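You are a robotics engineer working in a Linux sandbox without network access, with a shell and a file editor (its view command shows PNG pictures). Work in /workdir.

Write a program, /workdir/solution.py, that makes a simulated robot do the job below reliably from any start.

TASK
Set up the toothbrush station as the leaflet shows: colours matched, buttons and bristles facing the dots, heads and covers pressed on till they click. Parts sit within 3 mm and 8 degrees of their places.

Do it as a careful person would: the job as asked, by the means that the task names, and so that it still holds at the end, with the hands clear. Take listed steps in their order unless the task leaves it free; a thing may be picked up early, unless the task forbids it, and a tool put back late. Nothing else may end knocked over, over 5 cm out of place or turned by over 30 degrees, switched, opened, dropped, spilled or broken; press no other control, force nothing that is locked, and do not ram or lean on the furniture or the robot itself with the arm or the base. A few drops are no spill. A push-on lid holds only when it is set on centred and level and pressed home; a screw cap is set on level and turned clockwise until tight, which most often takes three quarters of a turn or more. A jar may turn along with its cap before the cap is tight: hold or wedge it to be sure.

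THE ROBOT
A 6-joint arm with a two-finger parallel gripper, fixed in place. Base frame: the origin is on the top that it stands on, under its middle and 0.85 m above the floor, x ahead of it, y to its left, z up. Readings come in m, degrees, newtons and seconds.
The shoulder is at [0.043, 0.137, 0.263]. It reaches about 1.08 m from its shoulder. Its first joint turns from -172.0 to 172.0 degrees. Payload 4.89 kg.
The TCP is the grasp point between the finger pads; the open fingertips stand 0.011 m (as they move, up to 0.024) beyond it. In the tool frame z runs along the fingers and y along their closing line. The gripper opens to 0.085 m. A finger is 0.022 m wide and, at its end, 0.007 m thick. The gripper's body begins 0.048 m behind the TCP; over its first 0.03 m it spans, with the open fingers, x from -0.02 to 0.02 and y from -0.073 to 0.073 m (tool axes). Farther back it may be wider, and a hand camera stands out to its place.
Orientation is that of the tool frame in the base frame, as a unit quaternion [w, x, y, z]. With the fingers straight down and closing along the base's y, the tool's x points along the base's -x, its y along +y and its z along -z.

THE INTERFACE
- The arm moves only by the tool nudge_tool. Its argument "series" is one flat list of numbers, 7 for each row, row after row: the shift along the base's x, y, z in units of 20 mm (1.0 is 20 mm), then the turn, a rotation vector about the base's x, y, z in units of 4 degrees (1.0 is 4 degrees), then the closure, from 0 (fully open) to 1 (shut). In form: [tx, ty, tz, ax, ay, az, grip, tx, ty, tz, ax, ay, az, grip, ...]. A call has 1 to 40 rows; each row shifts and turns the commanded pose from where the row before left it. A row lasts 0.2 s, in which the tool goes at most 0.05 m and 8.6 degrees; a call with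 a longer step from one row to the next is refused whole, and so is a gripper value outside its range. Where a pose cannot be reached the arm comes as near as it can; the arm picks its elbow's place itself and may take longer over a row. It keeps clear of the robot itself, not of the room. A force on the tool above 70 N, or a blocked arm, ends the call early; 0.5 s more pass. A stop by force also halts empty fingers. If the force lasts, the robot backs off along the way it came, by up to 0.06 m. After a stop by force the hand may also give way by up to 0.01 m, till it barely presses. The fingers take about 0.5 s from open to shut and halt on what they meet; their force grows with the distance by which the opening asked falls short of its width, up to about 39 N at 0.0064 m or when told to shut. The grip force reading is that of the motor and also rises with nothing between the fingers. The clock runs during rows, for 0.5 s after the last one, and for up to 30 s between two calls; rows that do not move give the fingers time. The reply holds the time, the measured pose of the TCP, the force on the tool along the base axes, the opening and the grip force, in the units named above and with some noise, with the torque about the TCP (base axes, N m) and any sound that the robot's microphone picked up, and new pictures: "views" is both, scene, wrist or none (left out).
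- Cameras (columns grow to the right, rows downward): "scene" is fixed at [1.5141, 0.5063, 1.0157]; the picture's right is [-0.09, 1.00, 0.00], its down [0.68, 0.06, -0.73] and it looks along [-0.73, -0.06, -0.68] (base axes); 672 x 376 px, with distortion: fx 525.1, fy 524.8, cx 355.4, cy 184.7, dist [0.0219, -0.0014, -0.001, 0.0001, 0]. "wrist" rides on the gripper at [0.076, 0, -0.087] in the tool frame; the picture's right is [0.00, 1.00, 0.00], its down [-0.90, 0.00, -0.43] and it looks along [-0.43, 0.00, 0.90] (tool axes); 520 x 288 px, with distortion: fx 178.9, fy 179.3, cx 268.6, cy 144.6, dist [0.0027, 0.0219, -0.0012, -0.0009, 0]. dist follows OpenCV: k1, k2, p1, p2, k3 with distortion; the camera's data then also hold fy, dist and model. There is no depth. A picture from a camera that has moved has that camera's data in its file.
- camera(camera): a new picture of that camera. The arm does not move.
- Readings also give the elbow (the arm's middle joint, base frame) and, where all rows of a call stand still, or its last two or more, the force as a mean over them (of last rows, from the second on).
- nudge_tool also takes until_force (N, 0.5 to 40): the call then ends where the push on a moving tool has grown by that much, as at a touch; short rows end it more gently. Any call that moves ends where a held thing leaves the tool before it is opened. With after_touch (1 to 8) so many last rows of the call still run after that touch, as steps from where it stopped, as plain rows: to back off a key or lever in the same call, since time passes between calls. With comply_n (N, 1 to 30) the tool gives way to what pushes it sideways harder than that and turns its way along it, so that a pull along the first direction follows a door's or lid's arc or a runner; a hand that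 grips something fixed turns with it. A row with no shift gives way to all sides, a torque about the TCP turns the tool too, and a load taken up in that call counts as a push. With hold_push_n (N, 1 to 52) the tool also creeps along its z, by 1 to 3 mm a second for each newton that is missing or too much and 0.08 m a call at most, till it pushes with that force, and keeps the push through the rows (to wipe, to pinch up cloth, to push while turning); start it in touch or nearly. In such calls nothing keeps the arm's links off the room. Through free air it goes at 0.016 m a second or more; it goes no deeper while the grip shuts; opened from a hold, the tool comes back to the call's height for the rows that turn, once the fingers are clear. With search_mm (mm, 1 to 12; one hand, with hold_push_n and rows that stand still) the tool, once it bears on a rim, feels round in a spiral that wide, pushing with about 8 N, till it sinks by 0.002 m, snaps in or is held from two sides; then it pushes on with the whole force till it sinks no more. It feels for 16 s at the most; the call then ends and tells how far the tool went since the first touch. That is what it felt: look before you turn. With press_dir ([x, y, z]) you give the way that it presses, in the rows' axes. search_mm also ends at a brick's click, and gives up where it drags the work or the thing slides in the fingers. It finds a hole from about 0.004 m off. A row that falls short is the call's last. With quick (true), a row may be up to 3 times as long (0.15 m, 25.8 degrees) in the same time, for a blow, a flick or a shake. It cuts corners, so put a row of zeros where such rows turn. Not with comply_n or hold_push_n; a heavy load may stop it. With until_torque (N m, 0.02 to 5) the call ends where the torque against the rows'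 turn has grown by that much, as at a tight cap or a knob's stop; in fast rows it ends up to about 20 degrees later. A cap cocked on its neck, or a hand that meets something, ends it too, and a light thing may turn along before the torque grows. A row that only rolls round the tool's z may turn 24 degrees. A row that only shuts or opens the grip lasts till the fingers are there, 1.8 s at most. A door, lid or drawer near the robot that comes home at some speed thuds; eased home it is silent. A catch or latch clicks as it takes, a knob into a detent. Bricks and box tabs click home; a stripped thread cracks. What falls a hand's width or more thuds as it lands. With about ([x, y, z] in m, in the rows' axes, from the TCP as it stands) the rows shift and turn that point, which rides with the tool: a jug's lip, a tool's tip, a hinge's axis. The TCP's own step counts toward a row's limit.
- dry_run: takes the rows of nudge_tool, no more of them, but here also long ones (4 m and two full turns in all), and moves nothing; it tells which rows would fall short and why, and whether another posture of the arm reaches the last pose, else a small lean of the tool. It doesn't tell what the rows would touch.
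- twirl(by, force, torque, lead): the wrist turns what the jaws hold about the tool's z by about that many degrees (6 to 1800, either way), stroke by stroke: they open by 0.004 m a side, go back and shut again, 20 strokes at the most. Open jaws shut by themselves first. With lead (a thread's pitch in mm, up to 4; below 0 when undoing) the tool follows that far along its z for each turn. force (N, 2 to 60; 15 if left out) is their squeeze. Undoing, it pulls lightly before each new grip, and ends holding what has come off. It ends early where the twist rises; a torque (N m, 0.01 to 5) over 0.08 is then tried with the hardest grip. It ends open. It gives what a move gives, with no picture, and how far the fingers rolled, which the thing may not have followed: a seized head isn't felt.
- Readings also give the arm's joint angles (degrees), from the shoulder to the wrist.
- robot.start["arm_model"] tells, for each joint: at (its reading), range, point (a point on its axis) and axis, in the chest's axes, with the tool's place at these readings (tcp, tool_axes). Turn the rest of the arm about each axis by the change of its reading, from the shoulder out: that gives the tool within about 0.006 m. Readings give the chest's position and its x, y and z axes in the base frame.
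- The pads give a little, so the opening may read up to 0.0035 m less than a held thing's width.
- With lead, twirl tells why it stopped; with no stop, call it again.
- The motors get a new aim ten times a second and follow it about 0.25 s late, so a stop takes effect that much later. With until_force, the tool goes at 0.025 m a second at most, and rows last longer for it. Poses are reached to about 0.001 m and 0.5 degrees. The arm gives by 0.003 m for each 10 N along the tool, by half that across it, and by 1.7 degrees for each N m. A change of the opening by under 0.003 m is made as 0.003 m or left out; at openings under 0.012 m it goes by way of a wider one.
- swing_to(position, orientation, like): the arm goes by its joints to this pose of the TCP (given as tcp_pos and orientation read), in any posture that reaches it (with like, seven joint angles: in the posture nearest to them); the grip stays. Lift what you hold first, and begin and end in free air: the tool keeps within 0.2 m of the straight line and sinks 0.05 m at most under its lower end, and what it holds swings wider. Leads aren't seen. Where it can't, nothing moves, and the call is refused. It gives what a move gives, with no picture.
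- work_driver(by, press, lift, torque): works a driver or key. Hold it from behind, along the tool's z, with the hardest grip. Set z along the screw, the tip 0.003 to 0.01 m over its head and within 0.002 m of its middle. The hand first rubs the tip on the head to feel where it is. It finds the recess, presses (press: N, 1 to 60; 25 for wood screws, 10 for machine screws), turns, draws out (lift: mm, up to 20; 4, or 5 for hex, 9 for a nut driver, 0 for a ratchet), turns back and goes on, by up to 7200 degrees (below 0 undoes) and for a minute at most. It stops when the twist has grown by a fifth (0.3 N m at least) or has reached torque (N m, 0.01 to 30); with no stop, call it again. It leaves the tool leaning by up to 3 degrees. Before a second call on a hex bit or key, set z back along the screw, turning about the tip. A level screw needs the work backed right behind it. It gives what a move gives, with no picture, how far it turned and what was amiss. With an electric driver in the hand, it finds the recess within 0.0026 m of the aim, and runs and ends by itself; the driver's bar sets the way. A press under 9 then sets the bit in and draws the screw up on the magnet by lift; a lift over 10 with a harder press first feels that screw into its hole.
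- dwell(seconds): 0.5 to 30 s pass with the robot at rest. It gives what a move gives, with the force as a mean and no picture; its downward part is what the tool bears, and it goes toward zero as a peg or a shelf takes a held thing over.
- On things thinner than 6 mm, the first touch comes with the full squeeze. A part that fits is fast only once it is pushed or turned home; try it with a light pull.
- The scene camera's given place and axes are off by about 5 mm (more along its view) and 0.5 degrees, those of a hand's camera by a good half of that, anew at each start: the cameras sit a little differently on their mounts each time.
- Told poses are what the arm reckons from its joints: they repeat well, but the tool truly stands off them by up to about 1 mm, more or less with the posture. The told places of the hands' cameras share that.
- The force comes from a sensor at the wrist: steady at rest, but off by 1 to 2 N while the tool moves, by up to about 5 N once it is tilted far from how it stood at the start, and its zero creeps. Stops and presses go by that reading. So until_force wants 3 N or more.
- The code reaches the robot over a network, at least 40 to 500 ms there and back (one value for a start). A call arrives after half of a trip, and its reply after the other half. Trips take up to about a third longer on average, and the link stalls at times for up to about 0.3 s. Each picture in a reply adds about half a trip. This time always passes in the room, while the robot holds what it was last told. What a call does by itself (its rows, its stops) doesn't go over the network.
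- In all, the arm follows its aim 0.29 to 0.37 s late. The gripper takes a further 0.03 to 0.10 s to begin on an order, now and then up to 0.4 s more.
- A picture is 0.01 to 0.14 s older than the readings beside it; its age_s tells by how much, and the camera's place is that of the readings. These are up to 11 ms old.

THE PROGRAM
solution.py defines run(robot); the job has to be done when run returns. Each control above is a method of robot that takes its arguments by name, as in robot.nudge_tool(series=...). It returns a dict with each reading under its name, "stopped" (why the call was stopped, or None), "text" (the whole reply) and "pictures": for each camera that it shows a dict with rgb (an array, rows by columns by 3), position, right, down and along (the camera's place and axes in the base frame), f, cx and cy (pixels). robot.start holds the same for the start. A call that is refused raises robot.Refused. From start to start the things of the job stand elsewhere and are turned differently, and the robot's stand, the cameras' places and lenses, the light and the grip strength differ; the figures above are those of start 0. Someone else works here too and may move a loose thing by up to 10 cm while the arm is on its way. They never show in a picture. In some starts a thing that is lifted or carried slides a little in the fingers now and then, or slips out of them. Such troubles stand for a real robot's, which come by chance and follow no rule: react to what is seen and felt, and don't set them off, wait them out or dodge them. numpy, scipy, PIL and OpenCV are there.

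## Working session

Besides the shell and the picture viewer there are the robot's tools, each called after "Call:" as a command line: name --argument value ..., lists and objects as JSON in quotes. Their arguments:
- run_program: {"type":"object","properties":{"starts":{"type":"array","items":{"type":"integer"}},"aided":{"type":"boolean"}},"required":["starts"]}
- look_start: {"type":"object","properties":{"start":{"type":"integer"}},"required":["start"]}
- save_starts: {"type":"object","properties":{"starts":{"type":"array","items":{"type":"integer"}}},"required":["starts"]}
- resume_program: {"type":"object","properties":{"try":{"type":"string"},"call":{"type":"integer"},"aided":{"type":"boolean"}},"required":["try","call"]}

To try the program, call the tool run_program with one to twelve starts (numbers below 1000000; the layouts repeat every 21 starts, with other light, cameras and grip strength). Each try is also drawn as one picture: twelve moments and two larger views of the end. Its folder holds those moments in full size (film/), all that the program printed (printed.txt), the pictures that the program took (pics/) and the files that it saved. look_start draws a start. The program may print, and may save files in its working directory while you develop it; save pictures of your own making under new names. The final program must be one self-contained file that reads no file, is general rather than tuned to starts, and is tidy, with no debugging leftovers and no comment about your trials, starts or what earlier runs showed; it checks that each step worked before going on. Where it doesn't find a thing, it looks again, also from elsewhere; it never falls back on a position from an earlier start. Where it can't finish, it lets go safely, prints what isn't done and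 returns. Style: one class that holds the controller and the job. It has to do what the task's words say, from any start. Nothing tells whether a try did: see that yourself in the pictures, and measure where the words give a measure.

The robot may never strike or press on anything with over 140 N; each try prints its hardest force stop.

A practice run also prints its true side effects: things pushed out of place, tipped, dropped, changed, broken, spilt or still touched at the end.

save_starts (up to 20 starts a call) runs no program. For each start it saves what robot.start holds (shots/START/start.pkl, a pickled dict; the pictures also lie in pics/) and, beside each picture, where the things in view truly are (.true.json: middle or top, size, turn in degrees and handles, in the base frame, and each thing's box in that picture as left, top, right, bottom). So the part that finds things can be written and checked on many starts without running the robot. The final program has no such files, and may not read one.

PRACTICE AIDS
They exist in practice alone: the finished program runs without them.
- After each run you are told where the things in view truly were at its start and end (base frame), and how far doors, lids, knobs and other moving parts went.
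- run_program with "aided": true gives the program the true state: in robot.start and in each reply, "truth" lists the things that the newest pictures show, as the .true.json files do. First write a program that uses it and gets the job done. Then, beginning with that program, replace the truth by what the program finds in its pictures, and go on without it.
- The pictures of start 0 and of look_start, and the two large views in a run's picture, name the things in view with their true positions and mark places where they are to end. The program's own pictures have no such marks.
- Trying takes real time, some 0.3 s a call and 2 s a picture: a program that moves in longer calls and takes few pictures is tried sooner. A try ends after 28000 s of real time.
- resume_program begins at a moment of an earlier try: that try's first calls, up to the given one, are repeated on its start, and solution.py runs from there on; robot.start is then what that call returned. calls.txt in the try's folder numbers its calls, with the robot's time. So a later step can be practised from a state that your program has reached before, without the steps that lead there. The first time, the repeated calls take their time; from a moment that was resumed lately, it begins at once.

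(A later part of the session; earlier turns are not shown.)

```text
truly, at the start (base frame, m): toothbrush dock middle [0.685, -0.081, 0.024], turned -175.0 degrees; bamboo deck plate middle [0.928, -0.075, 0.021], turned -1.0 degrees; blue toothbrush handle middle [0.42, 0.017, 0.076], turned 4.0 degrees; blue name ring middle [0.499, -0.098, 0.01], turned 4.0 degrees; pink toothbrush handle middle [0.49, 0.022, 0.076], turned 4.0 degrees; pink name ring middle [0.359, -0.108, 0.01], turned 4.0 degrees; green toothbrush handle middle [0.35, 0.012, 0.076], turned 4.0 degrees; green name ring middle [0.429, -0.103, 0.01], turned 4.0 degrees; white rinsing cup middle [1.076, 0.006, 0.049], turned -1.0 degrees; toothpaste tube with the red cap middle [1.094, -0.065, 0.068], turned 129.0 degrees; blue brush head middle [0.355, -0.049, 0.038], turned 4.0 degrees; clear head cover middle [0.856, 0.035, 0.03], turned -1.0 degrees; pink brush head middle [0.425, -0.043, 0.038], turned 4.0 degrees; clear head cover middle [0.907, 0.019, 0.019], turned -87.0 degrees; green brush head middle [0.494, -0.038, 0.038], turned 4.0 degrees; clear head cover middle [0.956, 0.034, 0.03], turned -1.0 degrees
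truly, at the end (base frame, m): toothbrush dock middle [0.704, -0.137, 0.024], turned -165.0 degrees; bamboo deck plate middle [0.704, -0.137, 0.037], turned -165.0 degrees; blue toothbrush handle middle [0.755, -0.087, 0.084], turned -161.0 degrees; blue name ring middle [0.755, -0.086, 0.13], turned 36.0 degrees; pink toothbrush handle middle [0.694, -0.103, 0.084], turned -152.0 degrees; pink name ring middle [0.694, -0.102, 0.13], turned 48.0 degrees; green toothbrush handle middle [0.635, -0.12, 0.084], turned -164.0 degrees; green name ring middle [0.634, -0.12, 0.13], turned -29.0 degrees; white rinsing cup middle [0.75, -0.153, 0.057], turned 25.0 degrees; toothpaste tube with the red cap middle [0.667, -0.175, 0.076], turned -150.0 degrees; blue brush head middle [0.755, -0.087, 0.166], turned -165.0 degrees; clear head cover middle [0.879, -0.053, 0.03], turned 15.0 degrees; pink brush head middle [0.694, -0.103, 0.166], turned -143.0 degrees; clear head cover middle [0.822, -0.064, 0.013], turned -166.0 degrees; green brush head middle [0.478, 0.106, 0.039], turned 177.0 degrees; clear head cover middle [0.976, -0.028, 0.03], turned 15.0 degrees
Setback: the pink head is not in the hand
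Setback: the hand met something on its way to the green head
Setback: the arm was stopped on its way: stopped in row 5: the force on the tool passed its limit at 81 N (the readings are from after the stop); the commanded pose is now the measured one
Setback: the arm was stopped on its way: stopped in row 18: the force on the tool passed its limit at 93 N (the readings are from after the stop); the commanded pose is now the measured one
Setback: the green head is not to be found
Setback: the hand can't get at the green head
Setback: the hand can't get at the green head
Setback: the hand can't get at the green head
Setback: the hand can't get at the green head
Stopped: too many tries at the green head
Not done: green head, first cover, second cover, third cover
ppla 0.0/0 | ccup 0.3 | ttub 0.7/15!! | bhan 0.6/4 | phan 1.3/13!! | ghan 0.3/1 | brin 1.6 | prin 2.0 | grin 1.2 | bhea 0.6/0 | phea 1.3/22!! | ghea 303.0/-18!! | fcov 183.3 t90!! | scov 215.0 t90!! | tcov 258.0 t90!!
notes ['moved cover1', 'moved green head', 'the pink head is not in the hand', 'moved green head', 'moved green head', 'moved dock', 'moved plate', 'moved blue handle', 'moved blue ring', 'moved pink handle', 'moved pink ring', 'moved green handle', 'moved green ring', 'moved cup', 'moved tube', 'moved blue head', 'moved cover1', 'moved pink head', 'moved cover0', 'moved cover2', 'the hand met something on its way to the green head', 'the arm was stopped on its way: stopped in row 5: the force on the tool passed its limit a', 'the arm was stopped on its way: stopped in row 18: the force on the tool passed its limit ', 'moved blue handle', 'moved blue ring', 'moved pink handle', 'moved pink ring', 'moved green handle', 'moved green ring', 'moved cup', 'moved tube', 'moved blue head', 'moved pink head',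 'moved blue handle', 'moved blue ring', 'moved pink handle', 'moved pink ring', 'moved green handle', 'moved green ring', 'moved cup', 'moved tube', 'moved blue head', 'moved pink head', 'the green head is not to be found', "the hand can't get at the green head", "the hand can't get at the green head", "the hand can't get at the green head", "the hand can't get at the green head"] cpu 230

start 17: the program ran to its end; ended at 1348 s after 571 calls; force stops 0; side effects: none; picture: runs/019_start17/film.png
truly, at the start (base frame, m): toothbrush dock middle [0.476, 0.407, 0.024], turned 49.0 degrees; bamboo deck plate middle [0.692, 0.591, 0.021], turned 47.0 degrees; blue toothbrush handle middle [0.264, 0.282, 0.076], turned 42.0 degrees; blue name ring middle [0.397, 0.241, 0.01], turned 42.0 degrees; pink toothbrush handle middle [0.315, 0.329, 0.076], turned 42.0 degrees; pink name ring middle [0.293, 0.146, 0.01], turned 42.0 degrees; green toothbrush handle middle [0.212, 0.235, 0.076], turned 42.0 degrees; green name ring middle [0.345, 0.194, 0.01], turned 42.0 degrees; white rinsing cup middle [0.73, 0.756, 0.049], turned 47.0 degrees; toothpaste tube with the red cap middle [0.805, 0.691, 0.068], turned 47.0 degrees; blue brush head middle [0.253, 0.19, 0.038], turned 42.0 degrees; clear head cover middle [0.562, 0.612, 0.03], turned 47.0 degrees; pink brush head middle [0.305, 0.238, 0.038], turned 42.0 degrees; clear head cover middle [0.67, 0.712, 0.019], turned 63.0 degrees; green brush head middle [0.356, 0.285, 0.038], turned 42.0 degrees; clear head cover middle [0.629, 0.685, 0.03], turned 47.0 degrees
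truly, at the end (base frame, m): toothbrush dock middle [0.476, 0.407, 0.024], turned 49.0 degrees; bamboo deck plate middle [0.475, 0.407, 0.037], turned 48.0 degrees; blue toothbrush handle middle [0.461, 0.337, 0.084], turned 50.0 degrees; blue name ring middle [0.461, 0.337, 0.13], turned 61.0 degrees; pink toothbrush handle middle [0.502, 0.384, 0.084], turned 50.0 degrees; pink name ring middle [0.502, 0.384, 0.13], turned 47.0 degrees; green toothbrush handle middle [0.544, 0.431, 0.084], turned 47.0 degrees; green name ring middle [0.544, 0.431, 0.13], turned 41.0 degrees; white rinsing cup middle [0.429, 0.395, 0.057], turned 82.0 degrees; toothpaste tube with the red cap middle [0.486, 0.459, 0.076], turned 52.0 degrees; blue brush head middle [0.461, 0.337, 0.166], turned 50.0 degrees; clear head cover middle [0.501, 0.384, 0.182], turned 39.0 degrees; pink brush head middle [0.502, 0.384, 0.166], turned 50.0 degrees; clear head cover middle [0.543, 0.431, 0.182], turned -3.0 degrees; green brush head middle [0.543, 0.431, 0.166], turned 40.0 degrees; clear head cover middle [0.461, 0.337, 0.182], turned 34.0 degrees
Setback: the hand met something on its way to the green head
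The toothbrush station is set up.
ppla 1.0/-1 | ccup 0.1 | ttub 1.2/3 | bhan 0.7/1 | phan 0.4/1 | ghan 1.3/-2 | brin 0.7 | prin 0.4 | grin 1.3 | bhea 0.7/1 | phea 0.4/1 | ghea 0.3/-9!! | fcov 0.7 | scov 1.1 | tcov 0.3
notes ['moved cover1', 'the hand met something on its way to the green head'] cpu 78

start 18: the program ran to its end; ended at 1644 s after 641 calls; force stops 0; side effects: none; picture: runs/019_start18/film.png
truly, at the start (base frame, m): toothbrush dock middle [0.687, -0.041, 0.024], turned -156.0 degrees; bamboo deck plate middle [0.948, -0.068, 0.021], turned 2.0 degrees; blue toothbrush handle middle [0.422, 0.018, 0.076], turned -1.0 degrees; blue name ring middle [0.49, -0.104, 0.01], turned -1.0 degrees; pink toothbrush handle middle [0.492, 0.016, 0.076], turned -1.0 degrees; pink name ring middle [0.35, -0.101, 0.01], turned -1.0 degrees; green toothbrush handle middle [0.352, 0.019, 0.076], turned -1.0 degrees; green name ring middle [0.42, -0.102, 0.01], turned -1.0 degrees; white rinsing cup middle [1.107, 0.011, 0.049], turned -30.0 degrees; toothpaste tube with the red cap middle [1.099, -0.078, 0.068], turned 2.0 degrees; blue brush head middle [0.351, -0.042, 0.038], turned -1.0 degrees; clear head cover middle [0.871, 0.039, 0.03], turned 2.0 degrees; pink brush head middle [0.421, -0.043, 0.038], turned -1.0 degrees; clear head cover middle [0.921, 0.041, 0.03], turned 2.0 degrees; green brush head middle [0.491, -0.044, 0.038], turned -1.0 degrees; clear head cover middle [0.986, 0.048, 0.019], turned -107.0 degrees
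truly, at the end (base frame, m): toothbrush dock middle [0.711, -0.022, 0.024], turned -154.0 degrees; bamboo deck plate middle [0.711, -0.021, 0.037], turned -154.0 degrees; blue toothbrush handle middle [0.752, 0.037, 0.084], turned -155.0 degrees; blue name ring middle [0.752, 0.037, 0.13], turned 12.0 degrees; pink toothbrush handle middle [0.696, 0.01, 0.084], turned -155.0 degrees; pink name ring middle [0.696, 0.01, 0.13], turned 22.0 degrees; green toothbrush handle middle [0.641, -0.018, 0.084], turned -152.0 degrees; green name ring middle [0.641, -0.018, 0.13], turned 19.0 degrees; white rinsing cup middle [0.759, -0.029, 0.057], turned 3.0 degrees; toothpaste tube with the red cap middle [0.682, -0.066, 0.076], turned -154.0 degrees; blue brush head middle [0.752, 0.037, 0.166], turned -159.0 degrees; clear head cover middle [0.696, 0.01, 0.182], turned 12.0 degrees; pink brush head middle [0.696, 0.01, 0.166], turned -145.0 degrees; clear head cover middle [0.752, 0.037, 0.182], turned -14.0 degrees; green brush head middle [0.641, -0.018, 0.166], turned -150.0 degrees; clear head cover middle [0.641, -0.018, 0.182], turned -148.0 degrees
Setback: the green head is no longer where it was
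Setback: the arm was stopped on its way: stopped in row 1: the held thing left the tool; the commanded pose is now the measured one
The toothbrush station is set up.
ppla 1.0/0 | ccup 0.2 | ttub 0.8/0 | bhan 0.9/-1 | phan 1.0/-1 | ghan 0.9/2 | brin 0.9 | prin 1.0 | grin 0.9 | bhea 0.9/-5 | phea 1.0/9!! | ghea 0.9/4 | fcov 0.9 | scov 1.0 | tcov 0.9
notes ['moved dock', 'moved cover2', 'moved green head', 'moved green head', 'the green head is no longer where it was', 'the arm was stopped on its way: stopped in row 1: the held thing left the tool; the comman'] cpu 80

start 19: the program ran to its end; ended at 1350 s after 575 calls; force stops 0; side effects: none; picture: runs/019_start19/film.png
truly, at the start (base frame, m): toothbrush dock middle [0.664, -0.05, 0.024], turned -63.0 degrees; bamboo deck plate middle [0.956, -0.077, 0.021], turned 1.0 degrees; blue toothbrush handle middle [0.402, 0.017, 0.076], turned -2.0 degrees; blue name ring middle [0.468, -0.105, 0.01], turned -2.0 degrees; pink toothbrush handle middle [0.472, 0.014, 0.076], turned -2.0 degrees; pink name ring middle [0.328, -0.101, 0.01], turned -2.0 degrees; green toothbrush handle middle [0.332, 0.019, 0.076], turned -2.0 degrees; green name ring middle [0.398, -0.103, 0.01], turned -2.0 degrees; white rinsing cup middle [1.101, 0.011, 0.049], turned 1.0 degrees; toothpaste tube with the red cap middle [1.087, -0.062, 0.068], turned 98.0 degrees; blue brush head middle [0.33, -0.041, 0.038], turned -2.0 degrees; clear head cover middle [0.881, 0.031, 0.03], turned 1.0 degrees; pink brush head middle [0.4, -0.044, 0.038], turned -2.0 degrees; clear head cover middle [0.931, 0.032, 0.03], turned 1.0 degrees; green brush head middle [0.47, -0.046, 0.038], turned -2.0 degrees; clear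 head cover middle [0.981, 0.033, 0.03], turned 1.0 degrees
truly, at the end (base frame, m): toothbrush dock middle [0.664, -0.05, 0.024], turned -63.0 degrees; bamboo deck plate middle [0.665, -0.049, 0.037], turned -63.0 degrees; blue toothbrush handle middle [0.606, -0.009, 0.084], turned -64.0 degrees; blue name ring middle [0.606, -0.009, 0.13], turned 24.0 degrees; pink toothbrush handle middle [0.634, -0.066, 0.084], turned -64.0 degrees; pink name ring middle [0.634, -0.065, 0.13], turned 8.0 degrees; green toothbrush handle middle [0.662, -0.12, 0.084], turned -64.0 degrees; green name ring middle [0.662, -0.12, 0.13], turned 7.0 degrees; white rinsing cup middle [0.671, -0.002, 0.057], turned 46.0 degrees; toothpaste tube with the red cap middle [0.71, -0.078, 0.076], turned -63.0 degrees; blue brush head middle [0.606, -0.01, 0.166], turned -65.0 degrees; clear head cover middle [0.662, -0.12, 0.182], turned -17.0 degrees; pink brush head middle [0.634, -0.066, 0.166], turned -67.0 degrees; clear head cover middle [0.606, -0.01, 0.182], turned -8.0 degrees; green brush head middle [0.661, -0.121, 0.166], turned -66.0 degrees; clear head cover middle [0.634, -0.066, 0.182], turned -13.0 degrees
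Setback: the hand met something on its way to the pink head
The toothbrush station is set up.
ppla 1.4/0 | ccup 0.7 | ttub 1.1/0 | bhan 1.7/-1 | phan 0.8/-1 | ghan 1.1/-1 | brin 1.7 | prin 1.0 | grin 1.1 | bhea 1.0/-2 | phea 0.8/-4 | ghea 0.4/-3 | fcov 1.0 | scov 0.8 | tcov 1.1
notes ['moved tube', 'moved tube', 'moved tube', 'moved blue head', 'moved pink head', 'moved green head', 'the hand met something on its way to the pink head', 'moved green head'] cpu 72

start 20: the program ran to its end; ended at 1336 s after 560 calls; force stops 0; side effects: none; picture: runs/019_start20/film.png
truly, at the start (base frame, m): toothbrush dock middle [0.64, -0.035, 0.024], turned 77.0 degrees; bamboo deck plate middle [0.941, -0.071, 0.021], turned 2.0 degrees; blue toothbrush handle middle [0.407, 0.027, 0.076], turned 2.0 degrees; blue name ring middle [0.481, -0.09, 0.01], turned 2.0 degrees; pink toothbrush handle middle [0.477, 0.029, 0.076], turned 2.0 degrees; pink name ring middle [0.341, -0.095, 0.01], turned 2.0 degrees; green toothbrush handle middle [0.337, 0.025, 0.076], turned 2.0 degrees; green name ring middle [0.411, -0.093, 0.01], turned 2.0 degrees; white rinsing cup middle [1.085, 0.017, 0.049], turned 2.0 degrees; toothpaste tube with the red cap middle [1.091, -0.083, 0.068], turned 2.0 degrees; blue brush head middle [0.339, -0.036, 0.038], turned 2.0 degrees; clear head cover middle [0.865, 0.036, 0.03], turned 2.0 degrees; pink brush head middle [0.409, -0.033, 0.038], turned 2.0 degrees; clear head cover middle [0.915, 0.037, 0.03], turned 2.0 degrees; green brush head middle [0.479, -0.031, 0.038], turned 2.0 degrees; clear head cover middle [0.965, 0.039, 0.03], turned 2.0 degrees
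truly, at the end (base frame, m): toothbrush dock middle [0.64, -0.035, 0.024], turned 76.0 degrees; bamboo deck plate middle [0.64, -0.035, 0.037], turned 76.0 degrees; blue toothbrush handle middle [0.659, -0.104, 0.084], turned 84.0 degrees; blue name ring middle [0.659, -0.104, 0.13], turned 7.0 degrees; pink toothbrush handle middle [0.674, -0.043, 0.084], turned 76.0 degrees; pink name ring middle [0.674, -0.042, 0.13], turned 15.0 degrees; green toothbrush handle middle [0.687, 0.018, 0.084], turned 76.0 degrees; green name ring middle [0.688, 0.018, 0.13], turned 15.0 degrees; white rinsing cup middle [0.604, -0.068, 0.057], turned 29.0 degrees; toothpaste tube with the red cap middle [0.624, 0.015, 0.076], turned 75.0 degrees; blue brush head middle [0.659, -0.104, 0.166], turned 83.0 degrees; clear head cover middle [0.865, 0.036, 0.03], turned 2.0 degrees; pink brush head middle [0.625, -0.09, 0.048], turned -53.0 degrees; clear head cover middle [0.915, 0.037, 0.03], turned 2.0 degrees; green brush head middle [0.439, -0.059, 0.038], turned 11.0 degrees; clear head cover middle [0.965, 0.039, 0.03], turned 2.0 degrees
Setback: the blue head is no longer where it was
Setback: the hand met something on its way to the blue head
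Setback: the hand met something on its way to the pink head
Setback: the pink head is no longer where it was
Setback: the hand can't get at the pink head
Setback: the hand can't get at the pink head
Setback: the hand can't get at the pink head
Setback: the hand can't get at the pink head
Setback: the hand can't get at the pink head
Setback: the hand can't get at the pink head
Stopped: too many tries at the pink head
Not done: pink head, green head, first cover, second cover, third cover
ppla 0.0/0 | ccup 0.9 | ttub 0.4/-1 | bhan 0.7/8!! | phan 0.6/0 | ghan 1.9/0 | brin 0.7 | prin 1.4 | grin 1.3 | bhea 0.7/7 | phea 135.8/-129 t87!! | ghea 290.5/-65!! | fcov 291.9!! | scov 257.1!! | tcov 233.7!!
notes ['moved pink head', 'moved green head', 'the blue head is no longer where it was', 'moved pink head', 'moved green head', 'the hand met something on its way to the blue head', 'moved pink head', 'moved green head', 'moved green head', 'the hand met something on its way to the pink head', 'moved green head', 'moved green head', 'the pink head is no longer where it was', 'moved green head', 'moved green head', "the hand can't get at the pink head", "the hand can't get at the pink head", "the hand can't get at the pink head", "the hand can't get at the pink head", "the hand can't get at the pink head", "the hand can't get at the pink head"] cpu 151
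```

```bash
cd /workdir
sed -n '/install blue head/,/install first cover/p' runs/019_start19/dev.log | cut -c1-170; grep -n "" runs/019_start19/calls.log | sed -n '/^3[3-9][0-9]:/p' | cut -c1-150 | head -50
```

```text
[344 791s] == ck install blue head
[349 801s] examine blue handle 2 share 0.76 n234 err[-0.1  0.3 -0.2] y-1 t0/0
[355 815s] locate blue head 3 share 0.79 n327 margin 0.32 err[ 0.5  1.5 -0. ] y-1 t0/0
[355 815s] take blue head 9.5 0.015 (0.014, 15, True)
[358 823s] examine blue head 4 share 0.79 n416 err[0.5 1.5 0.1] y-1 t1/0
[365 837s] load blue head kept err[1.3 0.5 0.2] y-1 t1/2 | fit err[1.1 0.8 0.2] y-4 t1/2 share 0.49 n118
[365 837s]   gap 0.0136 40.3
[367 842s] load blue head kept err[ 0.3 -1.1 -0.3] y-1 t1/3 | fit err[ 0.3 -0.5 -0.3] y-4 t2/3 share 0.45 n119
[370 849s] touch blue head 16.8
[373 854s] touch blue head 13.4
[374 856s] push 24 False -8.6mm [0.69, 0.4, 16.57] 
[375 860s] push 38 True -5.2mm [-0.45, 0.2, 33.29] 
[378 865s] == ck install pink head
[383 878s] examine pink handle 2 share 0.81 n223 err[-0.2  1.  -0.1] y-1 t0/0
[389 891s] locate pink head 3 share 0.77 n345 margin 0.27 err[-0.1  1.6 -0. ] y-2 t0/0
[389 891s] take pink head 9.5 0.015 (0.014, 0, False)
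[392 900s] examine pink head 4 share 0.70 n482 err[0.  1.7 0.2] y34 t1/1
[395 906s] SETBACK the hand met something on its way to the pink head ['heard: snap']
[400 920s] !!! MOVED green head [474. -47.  38.] -> [467. -66.  38.] -3.0 0
[402 925s] examine pink handle 2 share 0.86 n207 err[ 0.2  1.4 -0.1] y-1 t0/0
[408 937s] locate pink head 3 share 0.12 n339 margin 0.00 err[10.4 20.4 -0. ] y26 t0/0
[416 957s] detect pink head (np.float64(0.75), 238, 'err[ 1.7  1.1 -0. ] y7 t0/0')
[422 975s] locate pink head 3 share 0.83 n338 margin 0.33 err[ 1.1  1.3 -0. ] y-0 t1/0
[422 975s] take pink head 9.5 0.015 (0.014, 0, False)
[425 980s] examine pink head 4 share 0.84 n463 err[1.2 1.3 0.1] y-2 t1/0
[432 995s] load pink head kept err[ 1.   1.  -0.2] y2 t1/1 | fit err[ 0.8  1.  -0.2] y1 t1/1 share 0.69 n113
[432 995s]   gap 0.0136 40.5
[434 1000s] load pink head kept err[ 0.6  0.3 -0.3] y2 t0/1 | fit err[ 0.8  0.7 -0.3] y1 t1/1 share 0.68 n113
[437 1007s] touch pink head 13.1
[438 1010s] push 24 False -9.3mm [-0.05, 0.58, 16.75] 
[439 1013s] push 38 True -4.4mm [-1.12, 0.51, 34.1] 
[442 1019s] == ck install green head
[447 1030s] examine green handle 2 share 0.69 n233 err[0.3 0.8 0.2] y-2 t0/0
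[453 1044s] locate green head 3 share 0.19 n360 margin 0.02 err[ 0.4 33.7 -0. ] y-175 t0/0
[461 1064s] detect green head (np.float64(0.74), 214, 'err[ 1.3  1.6 -0. ] y-16 t1/0')
[467 1084s] locate green head 3 share 0.80 n355 margin 0.27 err[0.  1.8 0. ] y1 t0/0
[467 1084s] take green head 9.5 0.015 (0.014, 0, False)
[470 1090s] examine green head 4 share 0.77 n480 err[0.1 1.7 0.2] y0 t0/0
[477 1105s] load green head kept err[0.9 0.6 0.1] y0 t0/2 | fit err[1.  1.  0.2] y-0 t1/2 share 0.61 n122
[477 1105s]   gap 0.0136 40.4
[479 1110s] load green head kept err[ 0.6 -0.3 -0.1] y-0 t0/2 | fit err[ 0.7  0.1 -0.2] y-0 t0/2 share 0.34 n123
[482 1117s] touch green head 13.1
[483 1120s] push 24 False -9.3mm [0.08, 0.09, 16.64] 
[484 1123s] push 38 True -7.7mm [-0.56, -0.91, 32.9] 
[487 1129s] == ck install first cover
330:330 762.5 7  [0.4014, -0.1026, 0.0862] F [0.9, 0.8, -0.5] [1.0, 0.81, -0.36] g 0.0201 41.5  
331:331 cam
332:332 767.7 18  [0.6611, -0.1188, 0.199] F [1.0, 0.8, -0.2] [1.35, 0.6, -0.02] g 0.0201 41.1  
333:333 cam
334:334 770.7 7  [0.6612, -0.1188, 0.1831] F [1.1, 0.7, -0.2] [1.05, 0.52, -0.07] g 0.0201 40.7  
335:335 772.9 6  [0.6618, -0.1193, 0.1834] F [1.1, 0.4, 0.4] [1.25, 0.46, 0.08] g 0.0201 40.8  
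336:336 775.7 11 {'until_force': 4} [0.6621, -0.1197, 0.1512] F [0.5, 0.6, 0.5]  g 0.0201 40.5 stopped in row 10: the force on the tool changed by as 
337:337 777.3 2  [0.6625, -0.1189, 0.1511] F [0.7, 0.6, 0.0] [0.91, 0.61, 0.2] g 0.0337 0.1  
338:338 779.1 4  [0.6625, -0.119, 0.1711] F [0.9, 0.3, -0.4]  g 0.0337 0.0  
339:339 780.8 4  [0.6624, -0.119, 0.2108] F [1.1, 0.3, -0.3]  g 0.0337 0.1  
340:340 782.6 2  [0.6624, -0.119, 0.2112] F [1.0, 0.7, -0.2] [1.13, 0.68, -0.19] g 0.0853 0.0  
341:341 787.3 18  [0.6556, -0.0916, 0.1867] F [1.1, 0.4, -1.8] [0.81, 0.18, -1.52] g 0.0853 0.2  
342:342 cam
343:343 791.1 12  [0.6383, -0.1049, 0.1872] F [0.5, 0.2, -1.7] [0.27, 0.13, -1.56] g 0.0853 0.0  
344:344 cam
345:345 793.1 2  [0.6383, -0.1049, 0.1872] F [0.4, 0.2, -1.8] [0.28, 0.01, -1.8] g 0.0853 0.0  
346:346 796.8 13  [0.5711, 0.0016, 0.1667] F [0.1, -0.2, -0.9] [0.3, -0.23, -1.03] g 0.0853 0.0  
347:347 cam
348:348 800.9 13  [0.5574, -0.0363, 0.1537] F [0.1, 0.7, -0.9] [0.1, 0.84, -0.83] g 0.0853 0.1  
349:349 cam
350:350 805.3 14  [0.3314, -0.0361, 0.1013] F [1.5, 1.2, 0.1] [0.74, 1.0, 0.03] g 0.0853 0.1  
351:351 cam
352:352 809.6 14  [0.3369, -0.067, 0.0949] F [0.7, 1.7, 0.5] [1.42, 1.88, 0.34] g 0.0853 0.1  
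353:353 cam
354:354 815.2 20  [0.3485, 0.0242, 0.0654] F [1.2, 0.5, 0.2] [1.27, 0.64, 0.11] g 0.0853 0.2  
355:355 cam
356:356 818.0 2  [0.3485, 0.0242, 0.0653] F [1.2, 0.6, 0.5] [1.05, 0.58, 0.19] g 0.0279 0.1  
357:357 822.6 18  [0.3385, -0.038, 0.096] F [1.2, 0.4, -0.1] [1.51, 0.67, -0.07] g 0.0279 0.1  
358:358 cam
359:359 825.6 7  [0.3384, -0.038, 0.0708] F [2.1, 0.7, 0.0] [1.62, 0.81, -0.16] g 0.0279 0.0  
360:360 827.8 6  [0.3381, -0.0388, 0.0706] F [1.7, 1.0, -0.2] [1.67, 0.71, -0.11] g 0.0279 0.0  
361:361 830.8 10 {'until_force': 6} [0.3374, -0.0388, 0.0356] F [1.2, 0.8, 0.3] [1.42, 0.89, 0.14] g 0.0279 0.1  
362:362 832.4 2  [0.3374, -0.0387, 0.0357] F [0.9, 1.0, 1.1] [1.36, 0.82, 0.3] g 0.0136 40.6  
363:363 834.6 6  [0.3375, -0.0388, 0.0654] F [1.6, 0.9, 0.0]  g 0.0136 40.1  
364:364 837.0 7  [0.3373, -0.0388, 0.0899] F [1.5, 0.3, -0.3] [1.52, 0.61, -0.43] g 0.0136 40.3  
365:365 cam
366:366 842.4 19  [0.6092, -0.0109, 0.2034] F [1.1, 1.1, 0.0] [1.21, 1.22, 0.33] g 0.0136 40.8  
367:367 cam
368:368 845.2 7  [0.6091, -0.0109, 0.1875] F [1.5, 0.5, 0.2] [1.66, 0.94, 0.32] g 0.0136 41.2  
369:369 847.4 6  [0.6098, -0.01, 0.1872] F [1.2, 1.5, 0.2] [1.3, 1.23, 0.08] g 0.0136 40.6  
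370:370 849.0 9 {'until_force': 4} [0.6099, -0.0102, 0.1803] F [1.3, 0.9, 0.2]  g 0.0136 41.3 stopped in row 4: the force on the tool changed by as mu
371:371 850.2 1  [0.6097, -0.0102, 0.1836] F [1.7, 0.9, -0.1]  g 0.0136 40.8  
372:372 851.8 3  [0.6098, -0.0102, 0.1835] F [1.9, 0.9, -0.2] [1.57, 0.75, -0.06] g 0.0136 40.3  
373:373 853.5 9 {'until_force': 4} [0.6104, -0.0106, 0.1769] F [1.9, 1.0, 1.6]  g 0.0136 39.9 stopped in row 5: the force on the tool changed by as mu
374:374 856.5 10 {'hold_push_n': 24, 'press_dir': [0, 0, -1]} [0.6122, -0.0111, 0.1683] F [0.2, 0.2, 23.2] [0.69, 0.4, 16.57] g 0.0136 41.3  
375:375 859.5 10 {'hold_push_n': 38, 'press_dir': [0, 0, -1]} [0.6136, -0.0117, 0.1631] F [-0.5, -0.1, 36.6] [-0.45, 0.2, 33.29] g 0.0136 40.3  ['hear
376:376 861.9 2  [0.6136, -0.0116, 0.1633] F [1.3, 0.9, -0.1] [1.51, 0.87, 0.39] g 0.0286 0.1  
377:377 863.6 4  [0.6143, -0.0132, 0.1665] F [1.7, 0.6, -0.1]  g 0.0286 0.0  
378:378 865.4 4  [0.6233, -0.0191, 0.2058] F [1.0, 0.6, 0.1]  g 0.0286 0.0  
379:379 867.2 2  [0.6233, -0.0191, 0.2057] F [1.3, 1.0, 0.3] [1.4, 0.85, -0.18] g 0.0853 0.1  
```

```bash
cd /workdir; wc -l src/*.py; ls runs | tail -30; ls tmp | head -100
```

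```text
  116 src/00_head.py
  312 src/10_arm.py
   40 src/20_look.py
  293 src/30_vision.py
  194 src/35_find.py
  315 src/40_hands.py
  181 src/50_see.py
  114 src/60_job.py
 1565 total
014_start1
014_start10
014_start2
015_start10
016_start10
017_start0
017_start10
017_start12
017_start13
017_start14
017_start2
017_start3
017_start4
017_start5
017_start6
017_start7
017_start8
018_start7
019_start11
019_start12
019_start14
019_start15
019_start17
019_start18
019_start19
019_start20
019_start25
019_start28
019_start5
019_start9
a.png
b.png
cal2.npy
cp.pkl
cp2.pkl
cp3.pkl
gb.pkl
geo.py
heads.pkl
layouts.txt
mounts.pkl
o0
o0.txt
o1
o1.txt
prof
ps0.txt
ps1.txt
s0.png
sheet0.png
sheet1.png
sheet2.png
sheet3.png
sol.py
src_ctx4
t1.py
t10.py
t11.py
t12.py
t13.py
t14.py
t15.py
t16.py
t17.py
t18.py
t19.py
t2.py
t20.py
t21.py
t22.py
t23.py
t24.py
t25.py
t26.py
t27.py
t28.py
t29.py
t3.py
t30.py
t31.py
t4.py
t40.py
t41.py
t42.py
t43.py
t44.py
t45.py
t46.py
t5.py
t6.py
t7.py
t8.py
t9.py
tab.py
v1.py
```

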